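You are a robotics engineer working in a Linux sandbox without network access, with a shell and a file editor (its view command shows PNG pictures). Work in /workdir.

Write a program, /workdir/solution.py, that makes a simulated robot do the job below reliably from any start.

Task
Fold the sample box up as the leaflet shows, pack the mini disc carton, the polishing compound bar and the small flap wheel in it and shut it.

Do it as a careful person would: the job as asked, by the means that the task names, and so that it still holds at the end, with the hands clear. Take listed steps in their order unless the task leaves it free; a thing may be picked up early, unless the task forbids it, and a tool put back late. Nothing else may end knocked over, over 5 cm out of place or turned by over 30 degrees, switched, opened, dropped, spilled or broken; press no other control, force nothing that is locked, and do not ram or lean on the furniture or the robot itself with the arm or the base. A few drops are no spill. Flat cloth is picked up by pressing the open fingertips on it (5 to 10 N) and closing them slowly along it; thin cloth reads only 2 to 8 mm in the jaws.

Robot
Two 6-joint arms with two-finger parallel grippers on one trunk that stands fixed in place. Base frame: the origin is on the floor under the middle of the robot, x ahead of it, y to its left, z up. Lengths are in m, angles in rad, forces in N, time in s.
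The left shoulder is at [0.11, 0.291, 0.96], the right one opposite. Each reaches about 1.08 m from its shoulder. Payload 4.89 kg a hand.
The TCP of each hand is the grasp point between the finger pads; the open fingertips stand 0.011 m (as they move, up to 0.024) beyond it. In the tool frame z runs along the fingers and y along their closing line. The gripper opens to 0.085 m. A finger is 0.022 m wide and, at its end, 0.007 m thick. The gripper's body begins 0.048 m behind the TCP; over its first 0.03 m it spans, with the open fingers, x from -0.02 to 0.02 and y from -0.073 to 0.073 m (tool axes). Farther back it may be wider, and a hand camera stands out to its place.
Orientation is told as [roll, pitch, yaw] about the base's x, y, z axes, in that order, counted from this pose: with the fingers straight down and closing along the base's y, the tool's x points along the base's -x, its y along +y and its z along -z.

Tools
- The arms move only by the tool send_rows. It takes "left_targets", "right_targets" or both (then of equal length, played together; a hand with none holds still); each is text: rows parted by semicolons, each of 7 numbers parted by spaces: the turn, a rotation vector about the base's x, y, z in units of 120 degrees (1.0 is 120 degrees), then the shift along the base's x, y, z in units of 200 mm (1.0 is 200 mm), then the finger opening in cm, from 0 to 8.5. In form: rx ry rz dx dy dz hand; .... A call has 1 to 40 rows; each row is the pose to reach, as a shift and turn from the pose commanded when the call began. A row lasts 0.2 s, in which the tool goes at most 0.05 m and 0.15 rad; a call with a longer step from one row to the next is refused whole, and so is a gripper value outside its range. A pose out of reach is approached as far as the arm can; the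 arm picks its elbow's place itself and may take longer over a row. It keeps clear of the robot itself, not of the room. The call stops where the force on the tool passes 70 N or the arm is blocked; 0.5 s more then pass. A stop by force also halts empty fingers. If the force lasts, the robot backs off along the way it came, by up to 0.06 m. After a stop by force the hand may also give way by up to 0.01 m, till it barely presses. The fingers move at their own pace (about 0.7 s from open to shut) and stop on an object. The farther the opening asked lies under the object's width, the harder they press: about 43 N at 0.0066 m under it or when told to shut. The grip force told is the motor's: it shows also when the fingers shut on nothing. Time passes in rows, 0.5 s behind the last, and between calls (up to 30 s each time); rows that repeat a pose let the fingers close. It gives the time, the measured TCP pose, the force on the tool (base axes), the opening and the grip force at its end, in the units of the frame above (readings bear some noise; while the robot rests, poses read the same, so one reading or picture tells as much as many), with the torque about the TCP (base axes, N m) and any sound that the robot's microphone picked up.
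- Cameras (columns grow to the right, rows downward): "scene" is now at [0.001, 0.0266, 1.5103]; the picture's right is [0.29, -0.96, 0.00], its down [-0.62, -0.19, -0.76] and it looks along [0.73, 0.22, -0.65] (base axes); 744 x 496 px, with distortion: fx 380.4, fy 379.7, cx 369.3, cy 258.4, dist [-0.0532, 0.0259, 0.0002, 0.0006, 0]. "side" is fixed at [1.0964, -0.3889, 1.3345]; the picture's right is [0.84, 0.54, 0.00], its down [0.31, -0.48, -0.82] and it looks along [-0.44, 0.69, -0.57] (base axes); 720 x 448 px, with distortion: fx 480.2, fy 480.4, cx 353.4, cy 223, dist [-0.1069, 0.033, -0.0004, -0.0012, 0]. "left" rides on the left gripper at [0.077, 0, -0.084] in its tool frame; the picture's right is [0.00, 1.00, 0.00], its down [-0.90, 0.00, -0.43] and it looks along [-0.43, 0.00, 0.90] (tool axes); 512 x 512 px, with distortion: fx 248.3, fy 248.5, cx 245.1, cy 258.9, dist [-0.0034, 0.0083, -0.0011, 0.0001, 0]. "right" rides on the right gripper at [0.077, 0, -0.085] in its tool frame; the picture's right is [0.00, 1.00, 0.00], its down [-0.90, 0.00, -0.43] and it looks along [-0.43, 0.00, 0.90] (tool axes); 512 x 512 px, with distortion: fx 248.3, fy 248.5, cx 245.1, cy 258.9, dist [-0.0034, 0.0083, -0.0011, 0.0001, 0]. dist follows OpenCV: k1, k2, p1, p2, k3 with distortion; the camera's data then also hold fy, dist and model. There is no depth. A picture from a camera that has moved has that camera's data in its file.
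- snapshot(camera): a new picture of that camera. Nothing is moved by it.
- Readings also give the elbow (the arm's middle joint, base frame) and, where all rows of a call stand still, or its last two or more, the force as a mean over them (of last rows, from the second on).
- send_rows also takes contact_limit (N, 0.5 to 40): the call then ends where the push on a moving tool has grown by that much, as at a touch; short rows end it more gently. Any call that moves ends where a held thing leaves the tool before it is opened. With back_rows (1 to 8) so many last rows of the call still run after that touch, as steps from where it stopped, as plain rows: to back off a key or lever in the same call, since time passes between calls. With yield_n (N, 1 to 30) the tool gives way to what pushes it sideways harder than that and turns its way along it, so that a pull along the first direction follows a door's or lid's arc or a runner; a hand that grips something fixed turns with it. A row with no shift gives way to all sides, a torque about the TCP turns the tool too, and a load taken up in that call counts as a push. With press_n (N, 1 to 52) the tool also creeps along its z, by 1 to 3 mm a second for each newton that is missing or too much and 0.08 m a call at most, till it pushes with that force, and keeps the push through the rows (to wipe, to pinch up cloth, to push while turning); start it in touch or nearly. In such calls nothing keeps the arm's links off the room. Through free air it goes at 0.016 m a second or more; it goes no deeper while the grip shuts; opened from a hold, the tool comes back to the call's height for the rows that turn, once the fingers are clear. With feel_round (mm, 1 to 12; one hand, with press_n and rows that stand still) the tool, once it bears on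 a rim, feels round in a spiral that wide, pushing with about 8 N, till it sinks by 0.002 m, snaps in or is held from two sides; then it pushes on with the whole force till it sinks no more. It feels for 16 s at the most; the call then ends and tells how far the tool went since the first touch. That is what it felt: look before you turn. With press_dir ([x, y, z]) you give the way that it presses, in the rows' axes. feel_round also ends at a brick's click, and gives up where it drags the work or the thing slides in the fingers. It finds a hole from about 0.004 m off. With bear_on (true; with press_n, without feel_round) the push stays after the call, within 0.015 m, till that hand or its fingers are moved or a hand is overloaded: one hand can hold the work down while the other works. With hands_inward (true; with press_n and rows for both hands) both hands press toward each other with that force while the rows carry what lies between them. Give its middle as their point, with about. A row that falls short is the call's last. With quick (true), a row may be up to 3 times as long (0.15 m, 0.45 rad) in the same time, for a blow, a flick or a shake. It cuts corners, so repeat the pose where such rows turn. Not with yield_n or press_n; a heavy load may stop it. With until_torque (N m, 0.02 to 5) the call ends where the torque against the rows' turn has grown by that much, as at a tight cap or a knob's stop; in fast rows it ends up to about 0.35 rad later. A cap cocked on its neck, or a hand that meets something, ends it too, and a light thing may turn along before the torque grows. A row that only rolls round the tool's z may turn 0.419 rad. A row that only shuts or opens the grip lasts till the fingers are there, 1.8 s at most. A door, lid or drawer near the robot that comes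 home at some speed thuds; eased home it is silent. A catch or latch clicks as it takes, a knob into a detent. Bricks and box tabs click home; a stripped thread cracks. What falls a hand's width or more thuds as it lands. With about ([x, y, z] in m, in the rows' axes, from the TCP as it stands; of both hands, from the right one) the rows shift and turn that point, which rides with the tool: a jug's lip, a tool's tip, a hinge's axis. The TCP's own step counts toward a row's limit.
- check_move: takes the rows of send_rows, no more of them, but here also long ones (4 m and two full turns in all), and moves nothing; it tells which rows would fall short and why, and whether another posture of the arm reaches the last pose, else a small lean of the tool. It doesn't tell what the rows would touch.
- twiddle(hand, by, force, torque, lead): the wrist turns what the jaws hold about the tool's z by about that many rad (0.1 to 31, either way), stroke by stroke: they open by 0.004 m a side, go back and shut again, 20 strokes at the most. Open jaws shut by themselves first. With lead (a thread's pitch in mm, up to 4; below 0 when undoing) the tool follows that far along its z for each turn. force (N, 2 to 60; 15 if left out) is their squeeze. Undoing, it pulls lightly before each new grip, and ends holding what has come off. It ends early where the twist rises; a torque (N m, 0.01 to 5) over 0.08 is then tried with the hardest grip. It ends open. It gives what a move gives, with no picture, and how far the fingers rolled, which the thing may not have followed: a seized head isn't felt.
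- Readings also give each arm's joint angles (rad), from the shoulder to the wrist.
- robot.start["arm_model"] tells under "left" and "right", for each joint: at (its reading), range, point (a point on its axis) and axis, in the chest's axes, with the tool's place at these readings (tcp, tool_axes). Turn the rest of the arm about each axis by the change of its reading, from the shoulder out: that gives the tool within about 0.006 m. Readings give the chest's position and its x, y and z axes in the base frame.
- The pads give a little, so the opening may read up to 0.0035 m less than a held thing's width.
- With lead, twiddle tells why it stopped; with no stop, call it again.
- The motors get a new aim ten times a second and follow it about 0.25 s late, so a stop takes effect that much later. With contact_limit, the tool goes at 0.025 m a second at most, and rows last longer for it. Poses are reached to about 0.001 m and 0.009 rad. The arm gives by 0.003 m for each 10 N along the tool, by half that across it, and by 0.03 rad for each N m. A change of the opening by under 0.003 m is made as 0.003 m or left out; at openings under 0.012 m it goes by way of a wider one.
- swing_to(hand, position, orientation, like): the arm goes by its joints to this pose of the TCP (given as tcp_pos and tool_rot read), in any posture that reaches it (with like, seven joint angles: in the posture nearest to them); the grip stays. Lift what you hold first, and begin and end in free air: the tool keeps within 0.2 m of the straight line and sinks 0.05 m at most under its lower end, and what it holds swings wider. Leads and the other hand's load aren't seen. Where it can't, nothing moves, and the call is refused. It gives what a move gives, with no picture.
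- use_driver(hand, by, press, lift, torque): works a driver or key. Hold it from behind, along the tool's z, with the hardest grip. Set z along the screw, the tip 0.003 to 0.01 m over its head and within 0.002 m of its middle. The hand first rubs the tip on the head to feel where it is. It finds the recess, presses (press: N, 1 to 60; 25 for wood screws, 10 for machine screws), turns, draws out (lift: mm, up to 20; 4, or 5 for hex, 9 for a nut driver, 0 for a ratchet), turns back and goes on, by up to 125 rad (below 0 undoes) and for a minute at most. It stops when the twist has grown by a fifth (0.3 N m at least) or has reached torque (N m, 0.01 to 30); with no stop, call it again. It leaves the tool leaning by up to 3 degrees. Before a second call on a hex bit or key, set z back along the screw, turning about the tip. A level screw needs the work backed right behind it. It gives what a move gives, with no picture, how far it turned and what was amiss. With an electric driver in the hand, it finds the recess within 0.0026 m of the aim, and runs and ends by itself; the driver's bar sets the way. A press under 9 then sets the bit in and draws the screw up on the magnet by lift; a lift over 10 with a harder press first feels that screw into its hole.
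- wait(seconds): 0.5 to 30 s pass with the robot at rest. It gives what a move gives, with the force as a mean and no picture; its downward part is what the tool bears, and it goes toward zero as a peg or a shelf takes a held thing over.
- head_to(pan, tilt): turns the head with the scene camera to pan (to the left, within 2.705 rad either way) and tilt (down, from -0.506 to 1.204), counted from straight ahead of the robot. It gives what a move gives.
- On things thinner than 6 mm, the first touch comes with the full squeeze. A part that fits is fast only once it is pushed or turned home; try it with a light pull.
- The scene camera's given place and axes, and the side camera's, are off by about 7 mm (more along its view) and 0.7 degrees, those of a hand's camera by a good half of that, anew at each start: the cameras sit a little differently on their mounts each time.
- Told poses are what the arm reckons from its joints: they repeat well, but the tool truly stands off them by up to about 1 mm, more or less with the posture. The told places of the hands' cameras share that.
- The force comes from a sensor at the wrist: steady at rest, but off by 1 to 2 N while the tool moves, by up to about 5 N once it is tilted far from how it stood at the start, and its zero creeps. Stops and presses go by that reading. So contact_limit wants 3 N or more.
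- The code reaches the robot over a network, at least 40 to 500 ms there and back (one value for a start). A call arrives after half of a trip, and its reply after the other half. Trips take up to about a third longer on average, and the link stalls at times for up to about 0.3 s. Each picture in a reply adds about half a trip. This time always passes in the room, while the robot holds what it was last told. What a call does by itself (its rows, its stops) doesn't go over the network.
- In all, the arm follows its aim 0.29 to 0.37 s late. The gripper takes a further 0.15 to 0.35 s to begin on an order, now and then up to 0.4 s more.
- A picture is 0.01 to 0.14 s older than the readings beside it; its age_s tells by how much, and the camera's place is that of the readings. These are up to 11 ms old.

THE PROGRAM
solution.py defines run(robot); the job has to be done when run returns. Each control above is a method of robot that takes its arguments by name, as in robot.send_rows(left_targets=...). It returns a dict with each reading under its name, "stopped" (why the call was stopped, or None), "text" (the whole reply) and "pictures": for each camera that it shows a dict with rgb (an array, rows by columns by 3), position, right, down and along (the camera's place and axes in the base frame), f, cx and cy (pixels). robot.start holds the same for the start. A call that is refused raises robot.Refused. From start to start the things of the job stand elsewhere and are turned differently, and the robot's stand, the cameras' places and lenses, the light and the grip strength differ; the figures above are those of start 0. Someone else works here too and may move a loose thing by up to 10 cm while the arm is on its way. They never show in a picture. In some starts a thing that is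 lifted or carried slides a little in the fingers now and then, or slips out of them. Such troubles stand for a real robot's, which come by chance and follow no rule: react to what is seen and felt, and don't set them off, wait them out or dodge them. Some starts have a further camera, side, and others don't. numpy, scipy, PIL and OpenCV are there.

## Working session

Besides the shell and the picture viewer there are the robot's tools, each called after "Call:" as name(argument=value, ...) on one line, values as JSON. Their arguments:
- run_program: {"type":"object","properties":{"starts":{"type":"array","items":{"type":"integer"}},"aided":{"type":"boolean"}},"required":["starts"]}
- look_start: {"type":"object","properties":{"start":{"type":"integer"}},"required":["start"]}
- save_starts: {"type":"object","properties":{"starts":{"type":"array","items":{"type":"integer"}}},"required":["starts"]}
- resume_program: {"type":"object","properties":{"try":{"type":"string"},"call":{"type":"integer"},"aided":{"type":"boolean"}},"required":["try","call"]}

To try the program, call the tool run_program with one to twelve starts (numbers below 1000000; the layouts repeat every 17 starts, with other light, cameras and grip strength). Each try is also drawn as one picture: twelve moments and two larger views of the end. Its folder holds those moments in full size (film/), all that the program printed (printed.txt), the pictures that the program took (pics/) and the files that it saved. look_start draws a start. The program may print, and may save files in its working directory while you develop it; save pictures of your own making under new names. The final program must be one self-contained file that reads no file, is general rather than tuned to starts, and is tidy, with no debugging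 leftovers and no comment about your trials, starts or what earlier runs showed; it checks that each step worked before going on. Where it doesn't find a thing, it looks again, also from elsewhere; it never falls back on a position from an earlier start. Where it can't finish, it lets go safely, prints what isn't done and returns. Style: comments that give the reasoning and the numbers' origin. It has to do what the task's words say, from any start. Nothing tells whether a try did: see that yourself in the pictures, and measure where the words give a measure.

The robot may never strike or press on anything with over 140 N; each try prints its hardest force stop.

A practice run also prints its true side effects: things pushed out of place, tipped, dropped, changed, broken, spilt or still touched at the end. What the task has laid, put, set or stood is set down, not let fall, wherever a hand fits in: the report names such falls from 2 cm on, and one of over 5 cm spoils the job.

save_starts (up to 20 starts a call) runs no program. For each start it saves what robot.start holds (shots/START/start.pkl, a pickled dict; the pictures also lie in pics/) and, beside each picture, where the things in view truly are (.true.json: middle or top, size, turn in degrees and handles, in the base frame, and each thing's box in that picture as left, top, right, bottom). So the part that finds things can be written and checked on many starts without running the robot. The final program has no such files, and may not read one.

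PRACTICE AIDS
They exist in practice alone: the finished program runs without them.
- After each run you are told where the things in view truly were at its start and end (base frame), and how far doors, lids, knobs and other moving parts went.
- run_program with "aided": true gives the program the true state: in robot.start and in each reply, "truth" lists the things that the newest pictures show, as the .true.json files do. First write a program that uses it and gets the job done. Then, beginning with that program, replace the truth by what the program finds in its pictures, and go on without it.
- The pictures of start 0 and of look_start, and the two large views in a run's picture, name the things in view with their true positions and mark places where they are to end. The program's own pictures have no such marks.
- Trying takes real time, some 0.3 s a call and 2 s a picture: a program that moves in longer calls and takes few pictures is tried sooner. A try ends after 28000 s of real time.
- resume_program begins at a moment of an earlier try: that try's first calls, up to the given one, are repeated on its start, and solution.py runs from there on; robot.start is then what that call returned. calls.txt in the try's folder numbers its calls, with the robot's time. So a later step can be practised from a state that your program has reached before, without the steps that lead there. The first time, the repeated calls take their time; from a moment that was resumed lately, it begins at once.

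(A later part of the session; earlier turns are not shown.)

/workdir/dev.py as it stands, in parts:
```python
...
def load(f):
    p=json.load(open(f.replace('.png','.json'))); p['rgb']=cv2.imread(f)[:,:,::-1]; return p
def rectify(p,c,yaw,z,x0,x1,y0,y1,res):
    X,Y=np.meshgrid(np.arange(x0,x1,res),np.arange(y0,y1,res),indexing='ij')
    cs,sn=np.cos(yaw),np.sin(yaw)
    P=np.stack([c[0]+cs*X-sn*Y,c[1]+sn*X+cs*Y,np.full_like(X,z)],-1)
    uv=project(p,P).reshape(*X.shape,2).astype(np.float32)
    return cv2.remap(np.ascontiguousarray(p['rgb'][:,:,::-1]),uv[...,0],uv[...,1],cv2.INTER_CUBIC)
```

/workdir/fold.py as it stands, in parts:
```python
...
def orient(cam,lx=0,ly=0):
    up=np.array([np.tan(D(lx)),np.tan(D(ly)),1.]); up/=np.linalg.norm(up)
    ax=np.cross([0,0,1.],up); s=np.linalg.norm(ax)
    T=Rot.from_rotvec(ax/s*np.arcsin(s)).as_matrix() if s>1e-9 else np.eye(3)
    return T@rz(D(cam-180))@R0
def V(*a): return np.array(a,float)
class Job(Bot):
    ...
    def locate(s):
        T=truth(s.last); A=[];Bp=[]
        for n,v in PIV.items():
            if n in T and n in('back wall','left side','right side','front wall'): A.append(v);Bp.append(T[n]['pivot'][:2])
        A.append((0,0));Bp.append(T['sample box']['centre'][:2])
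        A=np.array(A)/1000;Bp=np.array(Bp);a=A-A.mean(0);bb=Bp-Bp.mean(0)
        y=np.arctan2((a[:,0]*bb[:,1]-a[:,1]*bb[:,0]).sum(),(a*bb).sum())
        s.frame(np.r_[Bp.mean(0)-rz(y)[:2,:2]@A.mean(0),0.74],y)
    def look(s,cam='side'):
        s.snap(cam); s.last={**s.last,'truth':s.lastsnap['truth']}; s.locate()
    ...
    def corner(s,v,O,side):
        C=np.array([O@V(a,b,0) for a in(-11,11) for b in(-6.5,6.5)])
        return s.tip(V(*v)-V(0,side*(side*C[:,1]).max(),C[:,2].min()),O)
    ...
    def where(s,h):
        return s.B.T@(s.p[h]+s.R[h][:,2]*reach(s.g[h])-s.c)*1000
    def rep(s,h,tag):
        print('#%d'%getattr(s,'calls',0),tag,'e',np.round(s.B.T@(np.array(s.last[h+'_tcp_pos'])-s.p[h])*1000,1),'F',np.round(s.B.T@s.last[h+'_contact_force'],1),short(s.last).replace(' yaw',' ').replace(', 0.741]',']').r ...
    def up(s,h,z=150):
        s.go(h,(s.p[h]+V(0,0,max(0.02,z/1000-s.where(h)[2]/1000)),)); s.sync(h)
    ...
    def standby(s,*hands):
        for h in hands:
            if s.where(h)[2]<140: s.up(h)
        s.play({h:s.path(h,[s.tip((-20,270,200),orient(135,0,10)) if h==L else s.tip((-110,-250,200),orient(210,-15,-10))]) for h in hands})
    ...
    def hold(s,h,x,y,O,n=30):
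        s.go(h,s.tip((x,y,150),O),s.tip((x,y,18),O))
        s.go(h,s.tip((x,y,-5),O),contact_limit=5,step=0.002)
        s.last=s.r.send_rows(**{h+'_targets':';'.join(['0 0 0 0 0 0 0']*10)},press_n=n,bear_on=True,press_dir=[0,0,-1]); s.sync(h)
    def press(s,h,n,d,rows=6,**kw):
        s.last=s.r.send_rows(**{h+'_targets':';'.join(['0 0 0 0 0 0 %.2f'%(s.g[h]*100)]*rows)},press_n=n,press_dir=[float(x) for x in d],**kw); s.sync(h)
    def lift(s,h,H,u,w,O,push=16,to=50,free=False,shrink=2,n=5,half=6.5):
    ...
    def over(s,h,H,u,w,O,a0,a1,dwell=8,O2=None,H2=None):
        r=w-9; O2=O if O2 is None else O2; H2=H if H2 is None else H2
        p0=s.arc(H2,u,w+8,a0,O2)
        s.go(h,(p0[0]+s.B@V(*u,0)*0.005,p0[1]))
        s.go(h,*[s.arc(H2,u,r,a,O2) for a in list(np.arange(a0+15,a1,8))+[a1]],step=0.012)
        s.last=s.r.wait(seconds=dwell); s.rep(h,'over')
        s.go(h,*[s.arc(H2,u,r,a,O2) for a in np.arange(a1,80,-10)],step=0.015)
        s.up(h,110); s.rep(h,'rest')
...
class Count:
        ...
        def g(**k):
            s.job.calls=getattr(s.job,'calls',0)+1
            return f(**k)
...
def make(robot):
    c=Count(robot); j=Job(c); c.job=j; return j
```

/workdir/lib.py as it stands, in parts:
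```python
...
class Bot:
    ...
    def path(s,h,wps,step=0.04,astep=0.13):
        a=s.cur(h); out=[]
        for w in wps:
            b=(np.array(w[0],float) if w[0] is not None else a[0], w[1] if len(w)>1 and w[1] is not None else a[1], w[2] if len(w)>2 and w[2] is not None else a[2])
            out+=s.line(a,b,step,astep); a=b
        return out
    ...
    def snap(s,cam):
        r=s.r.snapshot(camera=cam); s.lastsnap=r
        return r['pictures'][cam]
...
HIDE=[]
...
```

Call:
resume_program(try="025_start13", call=87, aided=true)

```text
start 13: the program ran to its end; ended at 283 s after 28 calls; force stops 0; side effects: sample box is still touched; picture: runs/032_start13/film.png
truly, at the start (base frame, m): sample box middle [0.73, -0.069, 0.741], turned -3.0 degrees; mini disc carton middle [0.683, -0.404, 0.75], turned 58.0 degrees; sample box inside top [0.73, -0.067, 0.743], turned -3.0 degrees; polishing compound bar middle [0.845, -0.463, 0.75], turned -105.0 degrees; small flap wheel middle [0.89, -0.325, 0.75], turned -159.0 degrees; sample box left back ear middle [0.619, 0.048, 0.741], turned to 0.0 degrees (shut 90.0, open 0.0); sample box left lid wing middle [0.635, 0.159, 0.741], turned to 0.0 degrees (shut 90.0, open 0.0); sample box back wall middle [0.736, 0.043, 0.741], turned to -0.0 degrees (shut 90.0, open 0.0); sample box lid middle [0.741, 0.15, 0.741], turned to 0.0 degrees (shut 90.0, open 0.0); sample box left side middle [0.613, -0.063, 0.741], turned to 0.0 degrees (shut 90.0, open 0.0); sample box right back ear middle [0.853, 0.037, 0.741], turned to 0.0 degrees (shut 90.0, open 0.0); sample box lid flap middle [0.747, 0.252, 0.741], turned to 0.0 degrees (shut 90.0, open 0.0); sample box right lid wing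 middle [0.848, 0.148, 0.741], turned to 0.0 degrees (shut 90.0, open 0.0); sample box left front ear middle [0.608, -0.176, 0.741], turned to -0.0 degrees (shut 90.0, open 0.0); sample box right side middle [0.847, -0.075, 0.741], turned to 0.0 degrees (shut 90.0, open 0.0); sample box front wall middle [0.725, -0.181, 0.741], turned to -0.0 degrees (shut 90.0, open 0.0)
truly, at the end (base frame, m): sample box middle [0.696, 0.113, 0.741], turned -3.0 degrees; mini disc carton middle [0.683, -0.404, 0.75], turned 58.0 degrees; sample box inside top [0.696, 0.115, 0.743], turned -3.0 degrees; polishing compound bar middle [0.845, -0.463, 0.75], turned -105.0 degrees; small flap wheel middle [0.89, -0.325, 0.75], turned -159.0 degrees; sample box back wall middle [0.701, 0.226, 0.742], turned to 0.3 degrees (shut 90.0, open 0.0); sample box left back ear middle [0.637, 0.199, 0.766], turned to 90.2 degrees (shut 90.0, open 0.0); sample box inner wall middle [0.692, 0.018, 0.8], turned to 60.8 degrees (shut 90.0, open 0.0); sample box right back ear middle [0.763, 0.195, 0.768], turned to 87.7 degrees (shut 90.0, open 0.0); sample box left side middle [0.605, 0.117, 0.767], turned to 91.5 degrees (shut 90.0, open 0.0); sample box wall top middle [0.691, -0.004, 0.785], turned to 39.1 degrees (shut 90.0, open 0.0); sample box right side middle [0.788, 0.109, 0.767], turned to 88.3 degrees (shut 90.0, open 0.0); sample box front wall middle [0.692, 0.011, 0.762], turned to 52.4 degrees (shut 90.0, open 0.0); sample box left front ear middle [0.631, 0.032, 0.766], turned to 88.5 degrees (shut 90.0, open 0.0); sample box right front ear middle [0.755, 0.026, 0.768], turned to 86.6 degrees (shut 90.0, open 0.0); sample box lid middle [0.706, 0.333, 0.742], turned to -0.3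 degrees (shut 90.0, open 0.0)
truly, parts that move: sample box left back ear turns from 90 (shut) to 0 (open) degrees: 0 at the start, 0 to 90.3 on the way, 90.2 at the end; sample box left lid wing turns from 90 (shut) to 0 (open) degrees: 0 at the start, 0 to 0 on the way, 0 at the end; sample box back wall turns from 90 (shut) to 0 (open) degrees: -0 at the start, -0 to 0.3 on the way, 0.3 at the end; sample box lid turns from 90 (shut) to 0 (open) degrees: 0 at the start, -0.3 to 0 on the way, -0.3 at the end; sample box left side turns from 90 (shut) to 0 (open) degrees: 0 at the start, 0 to 91.6 on the way, 91.5 at the end; sample box right back ear turns from 90 (shut) to 0 (open) degrees: 0 at the start, 0 to 87.7 on the way, 87.7 at the end; sample box lid flap turns from 90 (shut) to 0 (open) degrees: 0 at the start, 0 to 0 on the way, 0 at the end; sample box right lid wing turns from 90 (shut) to 0 (open) degrees: 0 at the start, 0 to 0 on the way, 0 at the end
#5 lift r=52.1 z0=0.8 F0=[ -0.1 -13.1   3.6] e [0.5 1.3 4. ] F [ -0.2 -13.6  11.9] [0.696, 0.115]  -2.0 iw=44 lfe=88 ls=85 wt=12 
#6 rest e [0. 0. 0.] F [ 0.5 -0.1  0.8] [0.696, 0.115]  -2.0 iw=18 lfe=88 ls=85 
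#8 80 e [ 0.1 -0.4  0.9] F [-0.3 -2.9  2. ] [0.696, 0.115]  -2.0 fw=57 iw=38 lfe=88 ls=85 wt=12 
#9 (-88, 88) e [ 0.4 -0.1  1.4] F [ 1.3 -2.8  2.8] [0.696, 0.115]  -2.0 fw=69 iw=37 lfe=88 ls=85 wt=12 
#10 (-78, 79) e [0.6 0.1 2.1] F [ 1.1 -2.   4.3] [0.696, 0.115]  -2.0 fw=79 iw=36 lfe=88 ls=85 wt=11 
#11 (-72, 73) e [ 0.9 -0.5  1.5] F [ 1.4 -2.2  4.2] [0.696, 0.115]  -2.0 fw=90 iw=30 lfe=90 ls=85 wt=8 
#12 (-67, 68) e [ 0.9 -0.7  3. ] F [ 1.4 -4.1  5.9] [0.696, 0.115]  -2.0 fw=91 iw=38 lfe=93 ls=85 wt=14 
#13 (-63, 62) e [ 0.8 -0.7  3.9] F [ 1.4 -2.8  7.6] [0.696, 0.115]  -2.0 fw=91 iw=42 lfe=94 ls=85 wt=24 
#14 (-58, 56) e [ 0.9 -0.9  2.7] F [ 0.4 -3.9  6.4] [0.696, 0.115]  -2.0 fw=91 iw=43 lfe=101 ls=85 wt=42 
#15 (-54, 50) e [ 1.  -1.5  5.8] F [-0.1 -6.1 11.4] [0.696, 0.115]  -2.0 fw=92 iw=35 lfe=110 ls=85 wt=55 
#16 (-50, 44) e [ 1.7 -2.5 10.9] F [ -3.2 -12.6  22.9] [0.696, 0.115]  -2.0 fw=92 iw=33 lfe=113 ls=85 wt=56 
#17 (-62, 37) e [ 2.7 -2.9 14.3] F [  0.4 -12.3  27.4] [0.696, 0.115]  -2.0 fw=92 iw=44 lfe=112 ls=85 wt=52 
#18 (-54, 27) e [ 3.3 -2.5 21.4] F [ -2.5 -15.6  41.3] [0.696, 0.115]  -2.0 fw=91 iw=47 lfe=112 ls=86 wt=52 
#19 (-54, 17) e [ 3.1 -2.7 29.6] F [ -4.2 -17.1  54.7] [0.696, 0.115]  -2.0 fw=91 iw=50 lfe=112 ls=88 wt=53 
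#20 (-58, 9) e [0.2 1.4 1.8] F [0.2 1.2 3.8] [0.696, 0.115]  -2.0 fw=88 iw=83 lfe=90 ls=92 wt=70 
#21 (-63, 6) e [0.4 1.4 1.3] F [-0.3  1.7  3.3] [0.696, 0.115]  -2.0 fw=88 iw=90 lfe=90 ls=92 wt=70 
#22 (-68, 7) e [ 0.3  0.3 -0.8] F [ 0.6  3.1 -0.4] [0.696, 0.115]  -2.0 fw=89 iw=97 lfe=90 ls=92 wt=70 
#23 (-73, 8) e [ 0.4  0.9 -0.7] F [0.2 3.1 0.7] [0.696, 0.115]  -2.0 fw=89 iw=103 lfe=90 ls=92 wt=70 
#24 (-78, 9) e [ 0.3  1.4 -1.1] F [1.9 6.  0.2] [0.696, 0.115]  -2.0 fw=90 iw=108 lfe=90 ls=92 wt=70 
#25 (-83, 10) e [-0.2  3.7 -1.9] F [ 1.9 12.4  0.1] [0.696, 0.114]  -2.0 fw=90 iw=111 lfe=90 ls=92 wt=69 
#27 off e [-0.1 -0.4  0.3] F [ 0.1 -0.3 -0.4] [0.696, 0.113]  -3.0 fw=52 iw=61 lfe=88 ls=92 wt=39
```

```bash
cd /workdir; tail -5 runs/032_start13/calls.txt; cat > solution.py <<'E'
import sys; sys.path.insert(0,'/workdir')
from stages import *
def run(robot):
    j=make(robot); j.look(); HIDE.extend(['back ear','right']); h=Rr; j.g[h]=0
    print(j.where(h))
    for d in [(0,0,4),(0,0,4),(0,-3,0),(0,0,-3),(0,0,-3),(0,0,-3),(0,0,-3),(0,0,-3),(0,2,-3),(0,2,0),(0,2,0),(0,3,0),(0,5,0)]:
        j.go(h,(j.p[h]+j.B@V(*d)/1000,),step=0.002); j.rep(h,str(j.where(h).round())+str([k for k in j.last if 'sound' in k or 'mic' in k]))
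    j.go(h,(j.p[h]+j.B@V(0,15,10)/1000,),(j.p[h]+j.B@V(0,25,80)/1000,),step=0.01); j.rep(h,'off'); j.snap('side')
E
```

```text
111 279.0 s send_rows
112 280.2 s send_rows
113 280.3 s snapshot
114 283.2 s send_rows
115 283.4 s snapshot
```

Call:
resume_program(try="032_start13", call=112, aided=true)

```text
start 13: the program ran to its end; ended at 300 s after 16 calls; force stops 0; side effects: sample box is still touched; picture: runs/033_start13/film.png
truly, at the start (base frame, m): sample box middle [0.73, -0.069, 0.741], turned -3.0 degrees; mini disc carton middle [0.683, -0.404, 0.75], turned 58.0 degrees; sample box inside top [0.73, -0.067, 0.743], turned -3.0 degrees; polishing compound bar middle [0.845, -0.463, 0.75], turned -105.0 degrees; small flap wheel middle [0.89, -0.325, 0.75], turned -159.0 degrees; sample box left back ear middle [0.619, 0.048, 0.741], turned to 0.0 degrees (shut 90.0, open 0.0); sample box left lid wing middle [0.635, 0.159, 0.741], turned to 0.0 degrees (shut 90.0, open 0.0); sample box back wall middle [0.736, 0.043, 0.741], turned to -0.0 degrees (shut 90.0, open 0.0); sample box lid middle [0.741, 0.15, 0.741], turned to 0.0 degrees (shut 90.0, open 0.0); sample box left side middle [0.613, -0.063, 0.741], turned to 0.0 degrees (shut 90.0, open 0.0); sample box right back ear middle [0.853, 0.037, 0.741], turned to 0.0 degrees (shut 90.0, open 0.0); sample box lid flap middle [0.747, 0.252, 0.741], turned to 0.0 degrees (shut 90.0, open 0.0); sample box right lid wing middle [0.848, 0.148, 0.741], turned to 0.0 degrees (shut 90.0, open 0.0); sample box left front ear middle [0.608, -0.176, 0.741], turned to -0.0 degrees (shut 90.0, open 0.0); sample box right side middle [0.847, -0.075, 0.741], turned to 0.0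 degrees (shut 90.0, open 0.0); sample box front wall middle [0.725, -0.181, 0.741], turned to -0.0 degrees (shut 90.0, open 0.0)
truly, at the end (base frame, m): sample box middle [0.696, 0.112, 0.741], turned -3.0 degrees; mini disc carton middle [0.683, -0.404, 0.75], turned 58.0 degrees; sample box inside top [0.696, 0.113, 0.743], turned -3.0 degrees; polishing compound bar middle [0.845, -0.463, 0.75], turned -105.0 degrees; small flap wheel middle [0.89, -0.325, 0.75], turned -159.0 degrees; sample box back wall middle [0.701, 0.224, 0.742], turned to 0.3 degrees (shut 90.0, open 0.0); sample box left back ear middle [0.638, 0.197, 0.766], turned to 90.2 degrees (shut 90.0, open 0.0); sample box right back ear middle [0.764, 0.193, 0.768], turned to 87.7 degrees (shut 90.0, open 0.0); sample box inner wall middle [0.692, 0.017, 0.798], turned to 66.8 degrees (shut 90.0, open 0.0); sample box left side middle [0.605, 0.116, 0.767], turned to 91.5 degrees (shut 90.0, open 0.0); sample box right side middle [0.788, 0.107, 0.767], turned to 88.4 degrees (shut 90.0, open 0.0); sample box wall top middle [0.691, -0.006, 0.786], turned to 38.5 degrees (shut 90.0, open 0.0); sample box front wall middle [0.691, 0.009, 0.762], turned to 52.4 degrees (shut 90.0, open 0.0); sample box left front ear middle [0.631, 0.03, 0.766], turned to 88.5 degrees (shut 90.0, open 0.0); sample box right front ear middle [0.755, 0.024, 0.768], turned to 86.6 degrees (shut 90.0, open 0.0); sample box lid middle [0.706, 0.331, 0.742], turned to -0.3 degrees (shut 90.0, open 0.0)
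truly, parts that move: sample box left back ear turns from 90 (shut) to 0 (open) degrees: 0 at the start, 0 to 90.3 on the way, 90.2 at the end; sample box left lid wing turns from 90 (shut) to 0 (open) degrees: 0 at the start, 0 to 0 on the way, 0 at the end; sample box back wall turns from 90 (shut) to 0 (open) degrees: -0 at the start, -0 to 0.3 on the way, 0.3 at the end; sample box lid turns from 90 (shut) to 0 (open) degrees: 0 at the start, -0.3 to 0 on the way, -0.3 at the end; sample box left side turns from 90 (shut) to 0 (open) degrees: 0 at the start, 0 to 91.6 on the way, 91.5 at the end; sample box right back ear turns from 90 (shut) to 0 (open) degrees: 0 at the start, 0 to 87.7 on the way, 87.7 at the end; sample box lid flap turns from 90 (shut) to 0 (open) degrees: 0 at the start, 0 to 0 on the way, 0 at the end; sample box right lid wing turns from 90 (shut) to 0 (open) degrees: 0 at the start, 0 to 0 on the way, 0 at the end
[ -0.37701924 -68.43063875  11.0548062 ]
#2 [ -0. -68.  15.][] e [-0.6 -0.5 -1.2] F [ 1.4 10.9 -6.1] [0.696, 0.113]  -3.0 fw=90 iw=112 lfe=90 ls=92 wt=68 
#3 [ -0. -68.  19.][] e [-0.6 -0.9 -1.5] F [ 1.4 10.8 -6.5] [0.696, 0.113]  -3.0 fw=90 iw=112 lfe=90 ls=92 wt=68 
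#4 [ -0. -71.  19.][] e [-0.6  1.  -1.1] F [ 0.9 14.8 -7.2] [0.696, 0.112]  -3.0 fw=90 iw=113 lfe=90 ls=92 wt=67 
#5 [ -0. -71.  16.][] e [-0.6  0.8  1.9] F [-0.6 13.4 -1. ] [0.696, 0.112]  -3.0 fw=90 iw=113 lfe=90 ls=92 wt=67 
#6 [ -0. -71.  13.][] e [-0.6  0.8  4.9] F [-1.8 12.9  4.4] [0.696, 0.112]  -3.0 fw=90 iw=113 lfe=90 ls=92 wt=67 
#7 [ -0. -71.  10.][] e [-0.5  1.   6.4] F [-1.5 12.4  7.6] [0.696, 0.111]  -3.0 fw=90 iw=113 lfe=90 ls=92 wt=67 
#8 [ -0. -71.   7.][] e [0.4 0.8 6.6] F [-1.2 11.8  8. ] [0.696, 0.111]  -3.0 fw=90 iw=112 lfe=90 ls=92 wt=67 
#9 [ -0. -71.   4.][] e [0.3 0.9 7.3] F [ 0.2 11.5  8.1] [0.696, 0.111]  -3.0 fw=90 iw=112 lfe=90 ls=92 wt=68 
#10 [ -0. -69.   1.][] e [ 0.4 -0.8  4.6] F [0.3 7.2 5.3] [0.696, 0.111]  -3.0 fw=90 iw=112 lfe=90 ls=92 wt=68 
#11 [ -0. -67.   1.][] e [ 0.7 -2.9  3.8] F [-0.7  2.5  4.4] [0.696, 0.111]  -3.0 fw=90 iw=112 lfe=90 ls=92 wt=68 
#12 [ -0. -65.   1.][] e [ 0.7 -4.7  3.5] F [ 0.4 -0.3  5.4] [0.696, 0.111]  -3.0 fw=90 iw=112 lfe=90 ls=92 wt=68 
#13 [ -0. -62.   1.][] e [ 1.3 -4.3  3.7] F [-0.8 -1.3  5. ] [0.696, 0.111]  -3.0 fw=90 iw=111 lfe=90 ls=92 wt=66 
#14 [ -0. -57.   1.][] e [ 1.6 -4.6  3.4] F [-0.3 -1.   4.2] [0.696, 0.111]  -3.0 fw=89 iw=107 lfe=90 ls=92 wt=63 
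#15 off e [ 0.7 -3.8  2.3] F [ 0.7 -0.6 -0.1] [0.696, 0.112]  -3.0 fw=52 iw=67 lfe=88 ls=92 wt=38
```

```bash
cd /workdir; tail -1 runs/031_start13/calls.txt; cat > solution.py <<'E'
import sys; sys.path.insert(0,'/workdir')
from stages import *
def run(robot):
    j=make(robot); j.look(); HIDE.extend(['back ear','right']); h=Rr; j.g[h]=0
    O2=orient(270,-15,8)
    T=lambda y,z: j.corner((0,y,z),O2,-1)
    j.up(h,120); j.go(h,T(-125,120),T(-125,85))
    for w in((-110,72),(-95,63),(-82,57),(-70,48),(-60,37),(-54,27),(-54,17),(-58,9),(-63,6),(-68,7),(-73,8),(-78,9),(-83,10),(-86,10)):
        j.go(h,T(*w),step=0.004); j.rep(h,str(w)+str([k for k in j.last if 'sound' in k or 'mic' in k]))
    j.snap('side')
    j.go(h,T(-60,20),T(-50,80),step=0.01); j.rep(h,'off'); j.snap('side')
E
```

```text
119 287.9 s snapshot
```

Call:
resume_program(try="031_start13", call=119, aided=true)

```text
start 13: the program ran to its end; ended at 316 s after 20 calls; force stops 0; side effects: sample box is still touched; picture: runs/034_start13/film.png
truly, at the start (base frame, m): sample box middle [0.73, -0.069, 0.741], turned -3.0 degrees; mini disc carton middle [0.683, -0.404, 0.75], turned 58.0 degrees; sample box inside top [0.73, -0.067, 0.743], turned -3.0 degrees; polishing compound bar middle [0.845, -0.463, 0.75], turned -105.0 degrees; small flap wheel middle [0.89, -0.325, 0.75], turned -159.0 degrees; sample box left back ear middle [0.619, 0.048, 0.741], turned to 0.0 degrees (shut 90.0, open 0.0); sample box left lid wing middle [0.635, 0.159, 0.741], turned to 0.0 degrees (shut 90.0, open 0.0); sample box back wall middle [0.736, 0.043, 0.741], turned to -0.0 degrees (shut 90.0, open 0.0); sample box lid middle [0.741, 0.15, 0.741], turned to 0.0 degrees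 (shut 90.0, open 0.0); sample box left side middle [0.613, -0.063, 0.741], turned to 0.0 degrees (shut 90.0, open 0.0); sample box right back ear middle [0.853, 0.037, 0.741], turned to 0.0 degrees (shut 90.0, open 0.0); sample box lid flap middle [0.747, 0.252, 0.741], turned to 0.0 degrees (shut 90.0, open 0.0); sample box right lid wing middle [0.848, 0.148, 0.741], turned to 0.0 degrees (shut 90.0, open 0.0); sample box left front ear middle [0.608, -0.176, 0.741], turned to -0.0 degrees (shut 90.0, open 0.0); sample box right side middle [0.847, -0.075, 0.741], turned to 0.0 degrees (shut 90.0, open 0.0); sample box front wall middle [0.725, -0.181, 0.741], turned to -0.0 degrees (shut 90.0, open 0.0)
truly, at the end (base frame, m): sample box middle [0.696, 0.109, 0.741], turned -3.0 degrees; mini disc carton middle [0.683, -0.404, 0.75], turned 58.0 degrees; sample box inside top [0.696, 0.111, 0.743], turned -3.0 degrees; polishing compound bar middle [0.845, -0.463, 0.75], turned -105.0 degrees; small flap wheel middle [0.89, -0.325, 0.75], turned -159.0 degrees; sample box wall top middle [0.692, 0.026, 0.793], turned to 79.3 degrees (shut 90.0, open 0.0); sample box back wall middle [0.701, 0.221, 0.742], turned to 0.4 degrees (shut 90.0, open 0.0); sample box left back ear middle [0.638, 0.195, 0.766], turned to 90.1 degrees (shut 90.0, open 0.0); sample box right back ear middle [0.762, 0.19, 0.766], turned to 87.6 degrees (shut 90.0, open 0.0); sample box inner wall middle [0.692, 0.029, 0.769], turned to 99.8 degrees (shut 90.0, open 0.0); sample box front wall middle [0.692, 0.022, 0.767], turned to 89.6 degrees (shut 90.0, open 0.0); sample box left side middle [0.605, 0.113, 0.767], turned to 91.5 degrees (shut 90.0, open 0.0); sample box right side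 middle [0.787, 0.105, 0.767], turned to 91.4 degrees (shut 90.0, open 0.0); sample box left front ear middle [0.63, 0.029, 0.766], turned to 89.6 degrees (shut 90.0, open 0.0); sample box lid middle [0.707, 0.328, 0.742], turned to -0.4 degrees (shut 90.0, open 0.0); sample box left lid wing middle [0.6, 0.337, 0.742], turned to 0.3 degrees (shut 90.0, open 0.0)
truly, parts that move: sample box left back ear turns from 90 (shut) to 0 (open) degrees: 0 at the start, 0 to 90.2 on the way, 90.1 at the end; sample box left lid wing turns from 90 (shut) to 0 (open) degrees: 0 at the start, 0 to 0.3 on the way, 0.3 at the end; sample box back wall turns from 90 (shut) to 0 (open) degrees: -0 at the start, -0 to 0.5 on the way, 0.4 at the end; sample box lid turns from 90 (shut) to 0 (open) degrees: 0 at the start, -0.5 to 0 on the way, -0.4 at the end; sample box left side turns from 90 (shut) to 0 (open) degrees: 0 at the start, 0 to 92 on the way, 91.5 at the end; sample box right back ear turns from 90 (shut) to 0 (open) degrees: 0 at the start, 0 to 87.7 on the way, 87.6 at the end; sample box lid flap turns from 90 (shut) to 0 (open) degrees: 0 at the start, 0 to 0 on the way, 0 at the end; sample box right lid wing turns from 90 (shut) to 0 (open) degrees: 0 at the start, 0 to 0 on the way, 0 at the end
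#4 (-110, 72)[] e [-0.   0.3  0.2] F [ 0.1 -0.6  1.1] [0.696, 0.109]  -3.0 fw=52 iw=34 lfe=88 ls=90 wt=58 
#5 (-95, 63)[] e [-0.3  0.2  0.8] F [ 0.9 -1.2  1.3] [0.696, 0.109]  -3.0 fw=58 iw=36 lfe=88 ls=90 wt=66 
#6 (-82, 57)[] e [-0.1 -0.2  0.3] F [ 0.2 -1.3  1.4] [0.696, 0.109]  -3.0 fw=68 iw=38 lfe=89 ls=90 wt=70 
#7 (-70, 48)[] e [ 0.3 -0.7  1.5] F [ 0.7 -2.3  3.5] [0.696, 0.109]  -3.0 fw=70 iw=41 lfe=89 ls=90 wt=74 
#8 (-60, 37)[] e [ 0.7 -1.1  7.8] F [ 0.1 -6.2 15.2] [0.696, 0.11]  -3.0 fw=72 iw=56 lfe=92 ls=91 wt=63 
#9 (-54, 27)[] e [ 1.3  0.1 12.5] F [-0.7 -5.5 23.4] [0.696, 0.11]  -3.0 fw=77 iw=64 lfe=97 ls=92 wt=58 
#10 (-54, 17)[] e [1.2 2.7 9.9] F [ 1.4  2.7 19.1] [0.696, 0.11]  -3.0 fw=87 iw=94 lfe=97 ls=92 wt=39 
#11 (-58, 9)[] e [-0.   0.3  0.7] F [0.4 0.9 1.3] [0.696, 0.11]  -3.0 fw=88 iw=83 lfe=90 ls=92 wt=72 
#12 (-63, 6)[] e [-0.3  0.2  0.2] F [0.1 2.4 0.6] [0.696, 0.11]  -3.0 fw=88 iw=84 lfe=90 ls=92 wt=77 
#13 (-68, 7)[] e [ 0.4  0.7 -0.1] F [ 0.2  2.9 -0.6] [0.696, 0.11]  -3.0 fw=89 iw=86 lfe=90 ls=92 wt=81 
#14 (-73, 8)[] e [-0.1  3.4  0.1] F [ 1.4 12.   0.5] [0.696, 0.11]  -3.0 fw=89 iw=90 lfe=90 ls=92 wt=78 
#15 (-78, 9)[] e [-0.3  5.1  0.5] F [ 1.2 14.7 -1.7] [0.696, 0.11]  -3.0 fw=89 iw=99 lfe=90 ls=92 wt=73 
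#16 (-83, 10)[] e [-0.7  5.6  0.9] F [ 2.  14.4 -1.3] [0.696, 0.109]  -3.0 fw=90 iw=109 lfe=90 ls=92 wt=70 
#17 (-86, 10)[] e [-0.6  7.   0.9] F [ 2.7 18.4 -1.7] [0.696, 0.109]  -3.0 fw=90 iw=109 lfe=90 ls=92 wt=71 
#19 off e [0.1 0.3 0.3] F [ 0.1 -0.8 -0.1] [0.696, 0.109]  -3.0 fw=90 iw=100 lfe=90 ls=92 wt=79
```

```bash
cd /workdir
cat > solution.py <<'E'
import sys; sys.path.insert(0,'/workdir')
from stages import *
def run(robot):
    j=make(robot); j.look(); HIDE.extend(['back ear','right']); h=Rr; j.g[h]=0
    O=orient(270,-15,8)
    j.last=j.r.wait(seconds=20); j.rep(h,'wait')
    j.go(h,j.corner((0,-70,65),O,1)); j.go(h,j.corner((0,-70,45),O,1),contact_limit=5,step=0.002); j.rep(h,'touch'+str(j.where(h)))
    for n in(15,25,40):
        j.press(h,n,V(0,0,-1),10); j.rep(h,str(j.where(h).round(1))); print([l for l in j.last['text'].split('\n') if not l.startswith(('left','right','chest','head'))])
    j.up(h); j.rep(h,'off')
    j.last=j.r.wait(seconds=20); j.rep(h,'wait'); j.standby(L); j.standby(Rr); j.snap('side'); j.snap('scene')
E
```

```text
(no output)
```

Call:
resume_program(try="034_start13", call=139, aided=true)

```text
start 13: the program ran to its end; ended at 379 s after 15 calls; force stops 0; side effects: none; picture: runs/035_start13/film.png
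truly, at the start (base frame, m): sample box middle [0.73, -0.069, 0.741], turned -3.0 degrees; mini disc carton middle [0.683, -0.404, 0.75], turned 58.0 degrees; sample box inside top [0.73, -0.067, 0.743], turned -3.0 degrees; polishing compound bar middle [0.845, -0.463, 0.75], turned -105.0 degrees; small flap wheel middle [0.89, -0.325, 0.75], turned -159.0 degrees; sample box left back ear middle [0.619, 0.048, 0.741], turned to 0.0 degrees (shut 90.0, open 0.0); sample box left lid wing middle [0.635, 0.159, 0.741], turned to 0.0 degrees (shut 90.0, open 0.0); sample box back wall middle [0.736, 0.043, 0.741], turned to -0.0 degrees (shut 90.0, open 0.0); sample box lid middle [0.741, 0.15, 0.741], turned to 0.0 degrees (shut 90.0, open 0.0); sample box left side middle [0.613, -0.063, 0.741], turned to 0.0 degrees (shut 90.0, open 0.0); sample box right back ear middle [0.853, 0.037, 0.741], turned to 0.0 degrees (shut 90.0, open 0.0); sample box lid flap middle [0.747, 0.252, 0.741], turned to 0.0 degrees (shut 90.0, open 0.0); sample box right lid wing middle [0.848, 0.148, 0.741], turned to 0.0 degrees (shut 90.0, open 0.0); sample box left front ear middle [0.608, -0.176, 0.741], turned to -0.0 degrees (shut 90.0, open 0.0); sample box right side middle [0.847, -0.075, 0.741], turned to 0.0 degrees (shut 90.0, open 0.0); sample box front wall middle [0.725, -0.181, 0.741], turned to -0.0 degrees (shut 90.0, open 0.0)
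truly, at the end (base frame, m): sample box middle [0.695, 0.112, 0.741], turned -3.0 degrees; mini disc carton middle [0.683, -0.404, 0.75], turned 58.0 degrees; sample box inside top [0.695, 0.114, 0.743], turned -3.0 degrees; polishing compound bar middle [0.845, -0.463, 0.75], turned -105.0 degrees; small flap wheel middle [0.89, -0.325, 0.75], turned -159.0 degrees; sample box lid flap middle [0.711, 0.434, 0.742], turned to 0.2 degrees (shut 90.0, open 0.0); sample box lid middle [0.706, 0.331, 0.742], turned to -0.1 degrees (shut 90.0, open 0.0); sample box left lid wing middle [0.599, 0.34, 0.742], turned to 0.3 degrees (shut 90.0, open 0.0); sample box right lid wing middle [0.813, 0.329, 0.742], turned to 0.2 degrees (shut 90.0, open 0.0); sample box left front ear middle [0.629, 0.032, 0.766], turned to 89.6 degrees (shut 90.0, open 0.0); sample box wall top middle [0.691, 0.029, 0.792], turned to 94.1 degrees (shut 90.0, open 0.0); sample box back wall middle [0.7, 0.224, 0.742], turned to 0.1 degrees (shut 90.0, open 0.0); sample box left back ear middle [0.637, 0.198, 0.766], turned to 90.1 degrees (shut 90.0, open 0.0); sample box front wall middle [0.691, 0.026, 0.767], turned to 89.5 degrees (shut 90.0, open 0.0); sample box right back ear middle [0.761, 0.194, 0.766], turned to 87.6 degrees (shut 90.0, open 0.0); sample box inner wall middle [0.691, 0.033, 0.767], turned to 85.1 degrees (shut 90.0, open 0.0)
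truly, parts that move: sample box left back ear turns from 90 (shut) to 0 (open) degrees: 0 at the start, 0 to 90.2 on the way, 90.1 at the end; sample box left lid wing turns from 90 (shut) to 0 (open) degrees: 0 at the start, 0 to 0.3 on the way, 0.3 at the end; sample box back wall turns from 90 (shut) to 0 (open) degrees: -0 at the start, -0 to 0.4 on the way, 0.1 at the end; sample box lid turns from 90 (shut) to 0 (open) degrees: 0 at the start, -0.5 to 0 on the way, -0.1 at the end; sample box left side turns from 90 (shut) to 0 (open) degrees: 0 at the start, 0 to 92 on the way, 91.5 at the end; sample box right back ear turns from 90 (shut) to 0 (open) degrees: 0 at the start, 0 to 87.7 on the way, 87.6 at the end; sample box lid flap turns from 90 (shut) to 0 (open) degrees: 0 at the start, 0 to 0.2 on the way, 0.2 at the end; sample box right lid wing turns from 90 (shut) to 0 (open) degrees: 0 at the start, 0 to 0.2 on the way, 0.2 at the end
#2 wait e [ 0.   0.  -0.2] F [-0.1 -0.3 -0.2] [0.696, 0.11]  -3.0 fw=90 iw=99 lfe=90 ls=92 wt=80 ['heard: click, click']
#4 touch[ 3.63498393e-02 -8.12776947e+01  5.57005945e+01] e [0. 0. 0.] F [-1.1  0.9  2.9] [0.696, 0.11]  -3.0 fw=90 iw=99 lfe=90 ls=92 wt=80 
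#5 [ -0.1 -80.6  53.9] e [0. 0. 0.] F [-3.7 -1.2 14.5] [0.696, 0.11]  -3.0 fw=90 iw=92 lfe=90 ls=92 wt=87 
['t: 343.4']
#6 [  0.1 -80.2  53.4] e [0. 0. 0.] F [-5.9 -3.3 25.2] [0.696, 0.11]  -3.0 fw=90 iw=85 lfe=90 ls=92 wt=94 
['t: 346.3']
#7 [  0.2 -80.1  53.2] e [0. 0. 0.] F [-7.9 -3.8 40. ] [0.696, 0.11]  -3.0 fw=90 iw=85 lfe=90 ls=92 wt=94 
['t: 349.1']
#8 off e [0. 0. 0.] F [-0.4 -0.3  0.3] [0.696, 0.11]  -3.0 fw=90 iw=85 lfe=90 ls=92 wt=94 
#9 wait e [-0.   0.1  0.2] F [ 0.  -0.4  0.3] [0.696, 0.11]  -3.0 fw=90 iw=85 lfe=90 ls=92 wt=94
```

```bash
cd /workdir
cat dev.py cam.py; ls runs/035_start13/pics | tail -4; cat geo.py | head -80
```

```text
import json,cv2,numpy as np,glob
from cam import *
def load(f):
    p=json.load(open(f.replace('.png','.json'))); p['rgb']=cv2.imread(f)[:,:,::-1]; return p
def rectify(p,c,yaw,z,x0,x1,y0,y1,res):
    X,Y=np.meshgrid(np.arange(x0,x1,res),np.arange(y0,y1,res),indexing='ij')
    cs,sn=np.cos(yaw),np.sin(yaw)
    P=np.stack([c[0]+cs*X-sn*Y,c[1]+sn*X+cs*Y,np.full_like(X,z)],-1)
    uv=project(p,P).reshape(*X.shape,2).astype(np.float32)
    return cv2.remap(np.ascontiguousarray(p['rgb'][:,:,::-1]),uv[...,0],uv[...,1],cv2.INTER_CUBIC)
import numpy as np, cv2
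def Kd(p):
    K=np.array([[p['f'],0,p['cx']],[0,p.get('fy',p['f']),p['cy']],[0,0,1.]])
    return K,np.array(p.get('dist',[0]*5),float)
def axes(p): return np.array([p['right'],p['down'],p['along']],float)
def project(p,X):
    K,d=Kd(p); X=np.asarray(X,float).reshape(-1,3)
    C=(X-np.asarray(p['position']))@axes(p).T
    return cv2.projectPoints(C,np.zeros(3),np.zeros(3),K,d)[0].reshape(-1,2)
def rays(p,uv):
    K,d=Kd(p); uv=np.asarray(uv,float).reshape(-1,1,2)
    n=cv2.undistortPoints(uv,K,d).reshape(-1,2)
    return np.c_[n,np.ones(len(n))]@axes(p)
def onplane(p,uv,z):
    r=rays(p,uv); o=np.asarray(p['position'])
    return o+r*((z-o[2])/r[:,2])[:,None]
195_side.json
195_side.png
196_scene.json
196_scene.png
import numpy as np
from lib import *
import kin
from fold import orient,V
# name: parent, hinge point, outward direction, outline
def rect(x0,x1,y0,y1): return [(x0,y0),(x1,y0),(x1,y1),(x0,y1)]
P={'base':(None,None,None,rect(-91.5,91.5,-86.5,86.5)),
 'front':('base',(0,-86.5),(0,-1),rect(-92.5,92.5,-137.7,-86.5)),
 'top':('front',(0,-137.7),(0,-1),rect(-91,91,-144.3,-137.7)),
 'inner':('top',(0,-144.3),(0,-1),rect(-88,88,-195,-144.3)),
 'back':('base',(0,86.5),(0,1),rect(-91,91,86.5,137.7)),
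 'lid':('back',(0,137.7),(0,1),rect(-87,87,137.7,300.5)),
 'flap':('lid',(0,300.5),(0,1),[(-82,300.5),(82,300.5),(70,343),(-70,343)])}
for s,n in((-1,'n'),(1,'f')):
    P[n+'side']=('base',(s*91.5,0),(s,0),rect(s*91.5,s*143,-83,83))
    P[n+'fe']=(n+'side',(0,-83),(0,-1),rect(s*94.5,s*141,-143,-83))
    P[n+'be']=(n+'side',(0,83),(0,1),rect(s*94.5,s*141,83,141))
    P[n+'wing']=('lid',(s*87,0),(s,0),[(s*87,143),(s*115,160),(s*129,190),(s*129,277),(s*87,293)])
def pose(n,A):
    par,h,u,_=P[n]
    if par is None: return np.eye(3),np.zeros(3)
    R,t=pose(par,A); k=np.cross([*u,0],[0,0,1.]); Q=Rot.from_rotvec(k*D(A.get(n,0))).as_matrix(); h=V(*h,1.4)
    return R@Q,R@(h-Q@h)+t
def outline(n,step=6):
    o=np.array(P[n][3],float); pts=[]
    for a,b in zip(o,np.roll(o,-1,0)):
        k=int(np.ceil(np.linalg.norm(b-a)/step)); pts+=[a+(b-a)*i/k for i in range(k)]
    pts=np.array(pts); c=pts.mean(0)
    pts=np.vstack([pts,c+(pts[::2]-c)*0.66,c+(pts[::4]-c)*0.33])
    return np.c_[pts,np.full(len(pts),1.4)]
OUT={n:outline(n) for n in P}
def cloud(A,skip=()):
    out=[];names=[]
    for n in P:
        if n in skip: continue
        R,t=pose(n,A); out.append(OUT[n]@R.T+t); names+=[n]*len(OUT[n])
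    return np.vstack(out),names
def boxes(g):
    # tool frame mm, lo/hi corners; g mm
    e=reach(g/1000)*1000; B=[]
    for s in(-1,1):
        y=sorted([s*g/2,s*(g/2+12.5)]); B.append((-11,y[0],e-42,11,y[1],e-5))
        y=sorted([s*g/2,s*(g/2+25-g*0.02)]); B.append((-14,y[0],e-55,14,y[1],e-42))
    B.append((-19,-(42+g*.39),-48,19,42+g*.39,e-55 if g<30 else -44))
    B.append((-19,-(63+g*.14),-90,19,63+g*.14,-48))
    B.append((-38,-38,-200,38,38,-80))
    B.append((38,-25,-120,97,25,-76))
    B.append((-57,-25,-126,-35,25,-76))
    return np.array(B,float)
BN='f1 k1 f2 k2 link knuck body cam sbox'.split()
def dist(pts,p,R,g):
    """pts, p in mm same frame"""
    q=(pts-p)@R; B=boxes(g)
    d=np.maximum(B[None,:,:3]-q[:,None],q[:,None]-B[None,:,3:])
    return np.linalg.norm(np.maximum(d,0),axis=2)+np.minimum(d.max(2),0)
def skin(p,R,g):
    B=boxes(g); t=np.array([(a,b,c) for a in(0,.5,1) for b in(0,.25,.5,.75,1) for c in(0,.33,.66,1)])
    return (B[:,None,:3]+t[None]*(B[:,3:]-B[:,:3])[:,None]).reshape(-1,3)@R.T+p
class Lay:
    def __init__(s,c,yaw): s.c=V(*c,0.74); s.B=rz(D(yaw))
    def w(s,p,R): return s.c+s.B@p/1000,s.B@R
LAY={'near':Lay((0.575+.103,0.12),0),'far':Lay((0.65+.103,0.12),0),'hard':Lay(V(0.06,-0.42)+rz(D(45))[:2,:2]@V(0.872+.103,0.22),45)}
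def tcp(tip,O,g=0,back=0): return V(*tip)-O[:,2]*(reach(g/1000)*1000-back)
def armclear(lay,a,b):
    (ha,pa,Ra,ga),(hb,pb,Rb,gb)=a,b
    CA,ja=kin.capsules(ha,*lay.w(pa,Ra),ga/1000); CB,jb=kin.capsules(hb,*lay.w(pb,Rb),gb/1000)
    d=min((kin.segd(a,b,c,d)-r1-r2,kin.NAMES[i],kin.NAMES[j]) for i,(a,b,r1) in enumerate(CA) for j,(c,d,r2) in enumerate(CB) if i>4 or j>4 or (i==3 and j==3))
    d1=dist(skin(pa,Ra,ga),pb,Rb,gb).min(); d2=dist(skin(pb,Rb,gb),pa,Ra,ga).min()
    return min((d[0]*1000,d[1]+'/'+d[2]),(min(d1,d2),'hands'))
def check(tag,worker,holder,skip=()):
    """worker: (hand,[(p,R,g,A)...]); holder (hand,p,R,g)"""
    h,W=worker; res=[]
    cw=min((lambda d,nm:(d.min(),BN[d.min(0).argmin()]+'/'+nm[d.min(1).argmin()]))(dist(c[0],p,R,g),c[1]) for p,R,g,A in W for c in [cloud(A,skip+('base',))])
    ch=min((lambda d,nm:(d.min(),BN[d.min(0).argmin()]+'/'+nm[d.min(1).argmin()]))(dist(c[0][c[0][:,2]>3],*holder[1:]),np.array(c[1])[c[0][:,2]>3]) for p,R,g,A in W for c in [cloud(A)] if (c[0][:,2]>3).any())
    low=min(skin(p,R,g)[240:,2].min() for p,R,g in [w[:3] for w in W]+[holder[1:]])
    s='%s work %.0f %s hold %.0f %s low %.0f'%(tag,*cw,*ch,low)
    for n,lay in LAY.items():
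        a=min(armclear(lay,(h,p,R,g),holder) for p,R,g,A in W)
        J=[kin.ik(h,*lay.w(p,R)) for p,R,g,A in W]; j=kin.ik(holder[0],*lay.w(*holder[1:3]))
        s+='\n    %s arms %.0f %s slackW %.0f slackH %.0f q6 %.1f %.1f'%(n,*a,1000*min(k['slack'] for k in J),1000*j['slack'],max(abs(k['q6']) for k in J),abs(j['q6']))
```

```bash
cd /workdir; python3 - <<'E'
from dev import *
a=rectify(load('runs/035_start13/pics/196_scene.png'),(0.695,0.112),np.radians(-3),0.7427,-0.16,0.16,-0.13,0.37,0.0005)
b=rectify(load('runs/035_start13/pics/195_side.png'),(0.695,0.112),np.radians(-3),0.7427,-0.16,0.16,-0.13,0.37,0.0005)
cv2.imwrite('v/a.png',np.vstack([a[::-1,::-1],b[::-1,::-1]]))
E
ls pics | head; ls runs/002_start3/pics runs/003_start3/pics | head -40
```

```text
runs/002_start3/pics:
000_left.json
000_left.png
000_right.json
000_right.png
000_scene.json
000_scene.png
000_side.json
000_side.png
002_left.json
002_left.png
006_left.json
006_left.png
008_left.json
008_left.png
010_left.json
010_left.png
012_left.json
012_left.png
016_left.json
016_left.png
018_left.json
018_left.png
021_left.json
021_left.png
023_left.json
023_left.png
024_side.json
024_side.png

runs/003_start3/pics:
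000_left.json
000_left.png
000_right.json
000_right.png
000_scene.json
000_scene.png
000_side.json
000_side.png
002_right.json
```

View /workdir/v/a.png

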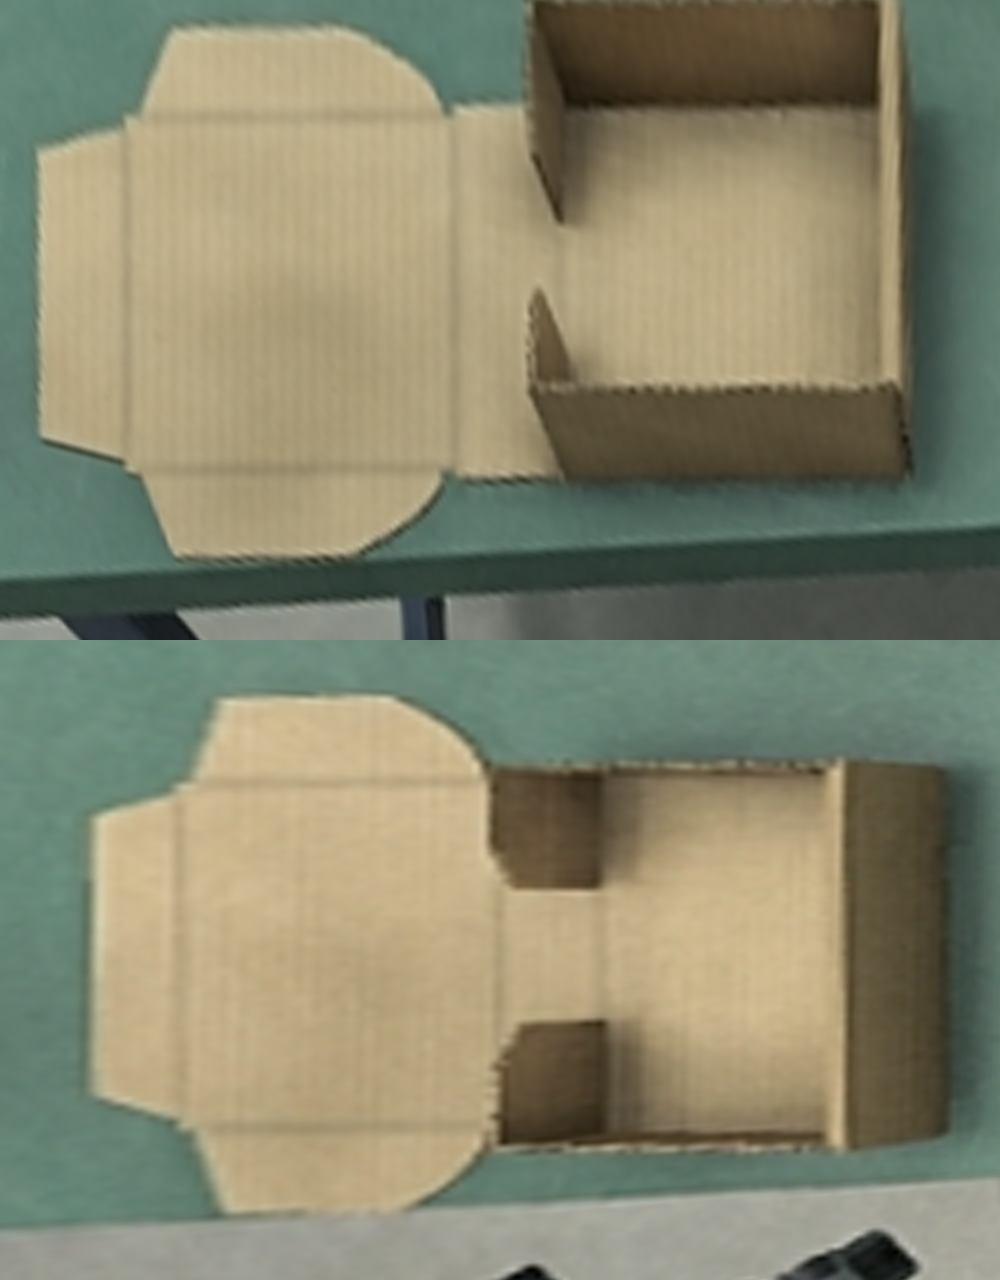

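```bash
cd /workdir; cat >> stages.py <<'E'
def wings(j,flap=150):
    j.hold(Rr,-12,205,orient(180,-33,-18),30); j.locate()
    j.lift(L,(87,235),(1,0),42,orient(90,0,5))
    j.over(L,(87,235),(1,0),42,orient(90,0,5),15,168,O2=orient(90,5,12))
    j.standby(L); j.up(Rr); j.look()
    j.hold(Rr,-10,178,orient(176,-33,-15),30); j.locate()
    j.lift(L,(-87,255),(-1,0),42,orient(90,-16,24),free=True,push=12)
    j.over(L,(-87,255),(-1,0),42,orient(90,-16,24),15,168)
    j.up(L); j.locate()
    j.lift(L,(0,300.5),(0,1),42.5,orient(180,0,0))
    j.over(L,(0,300.5),(0,1),42.5,orient(180,0,0),15,flap,O2=orient(180,0,10))
    j.standby(L); j.standby(Rr); j.look(); j.snap('scene')
E
python3 - <<'E'
s=open('/workdir/fold.py').read()
s=s.replace("if n in T and n in('back wall','left side','right side','front wall')","if n in T and n in('back wall','left side','right side','front wall')")
open('/workdir/fold.py','w').write(s)
E
cat > solution.py <<'E'
import sys; sys.path.insert(0,'/workdir')
from stages import *
def run(robot):
    j=make(robot); j.look(); HIDE.extend(['ear','side','inner','front','top']); j.g[L]=j.g[Rr]=0
    wings(j)
E
```

```text
(no output)
```

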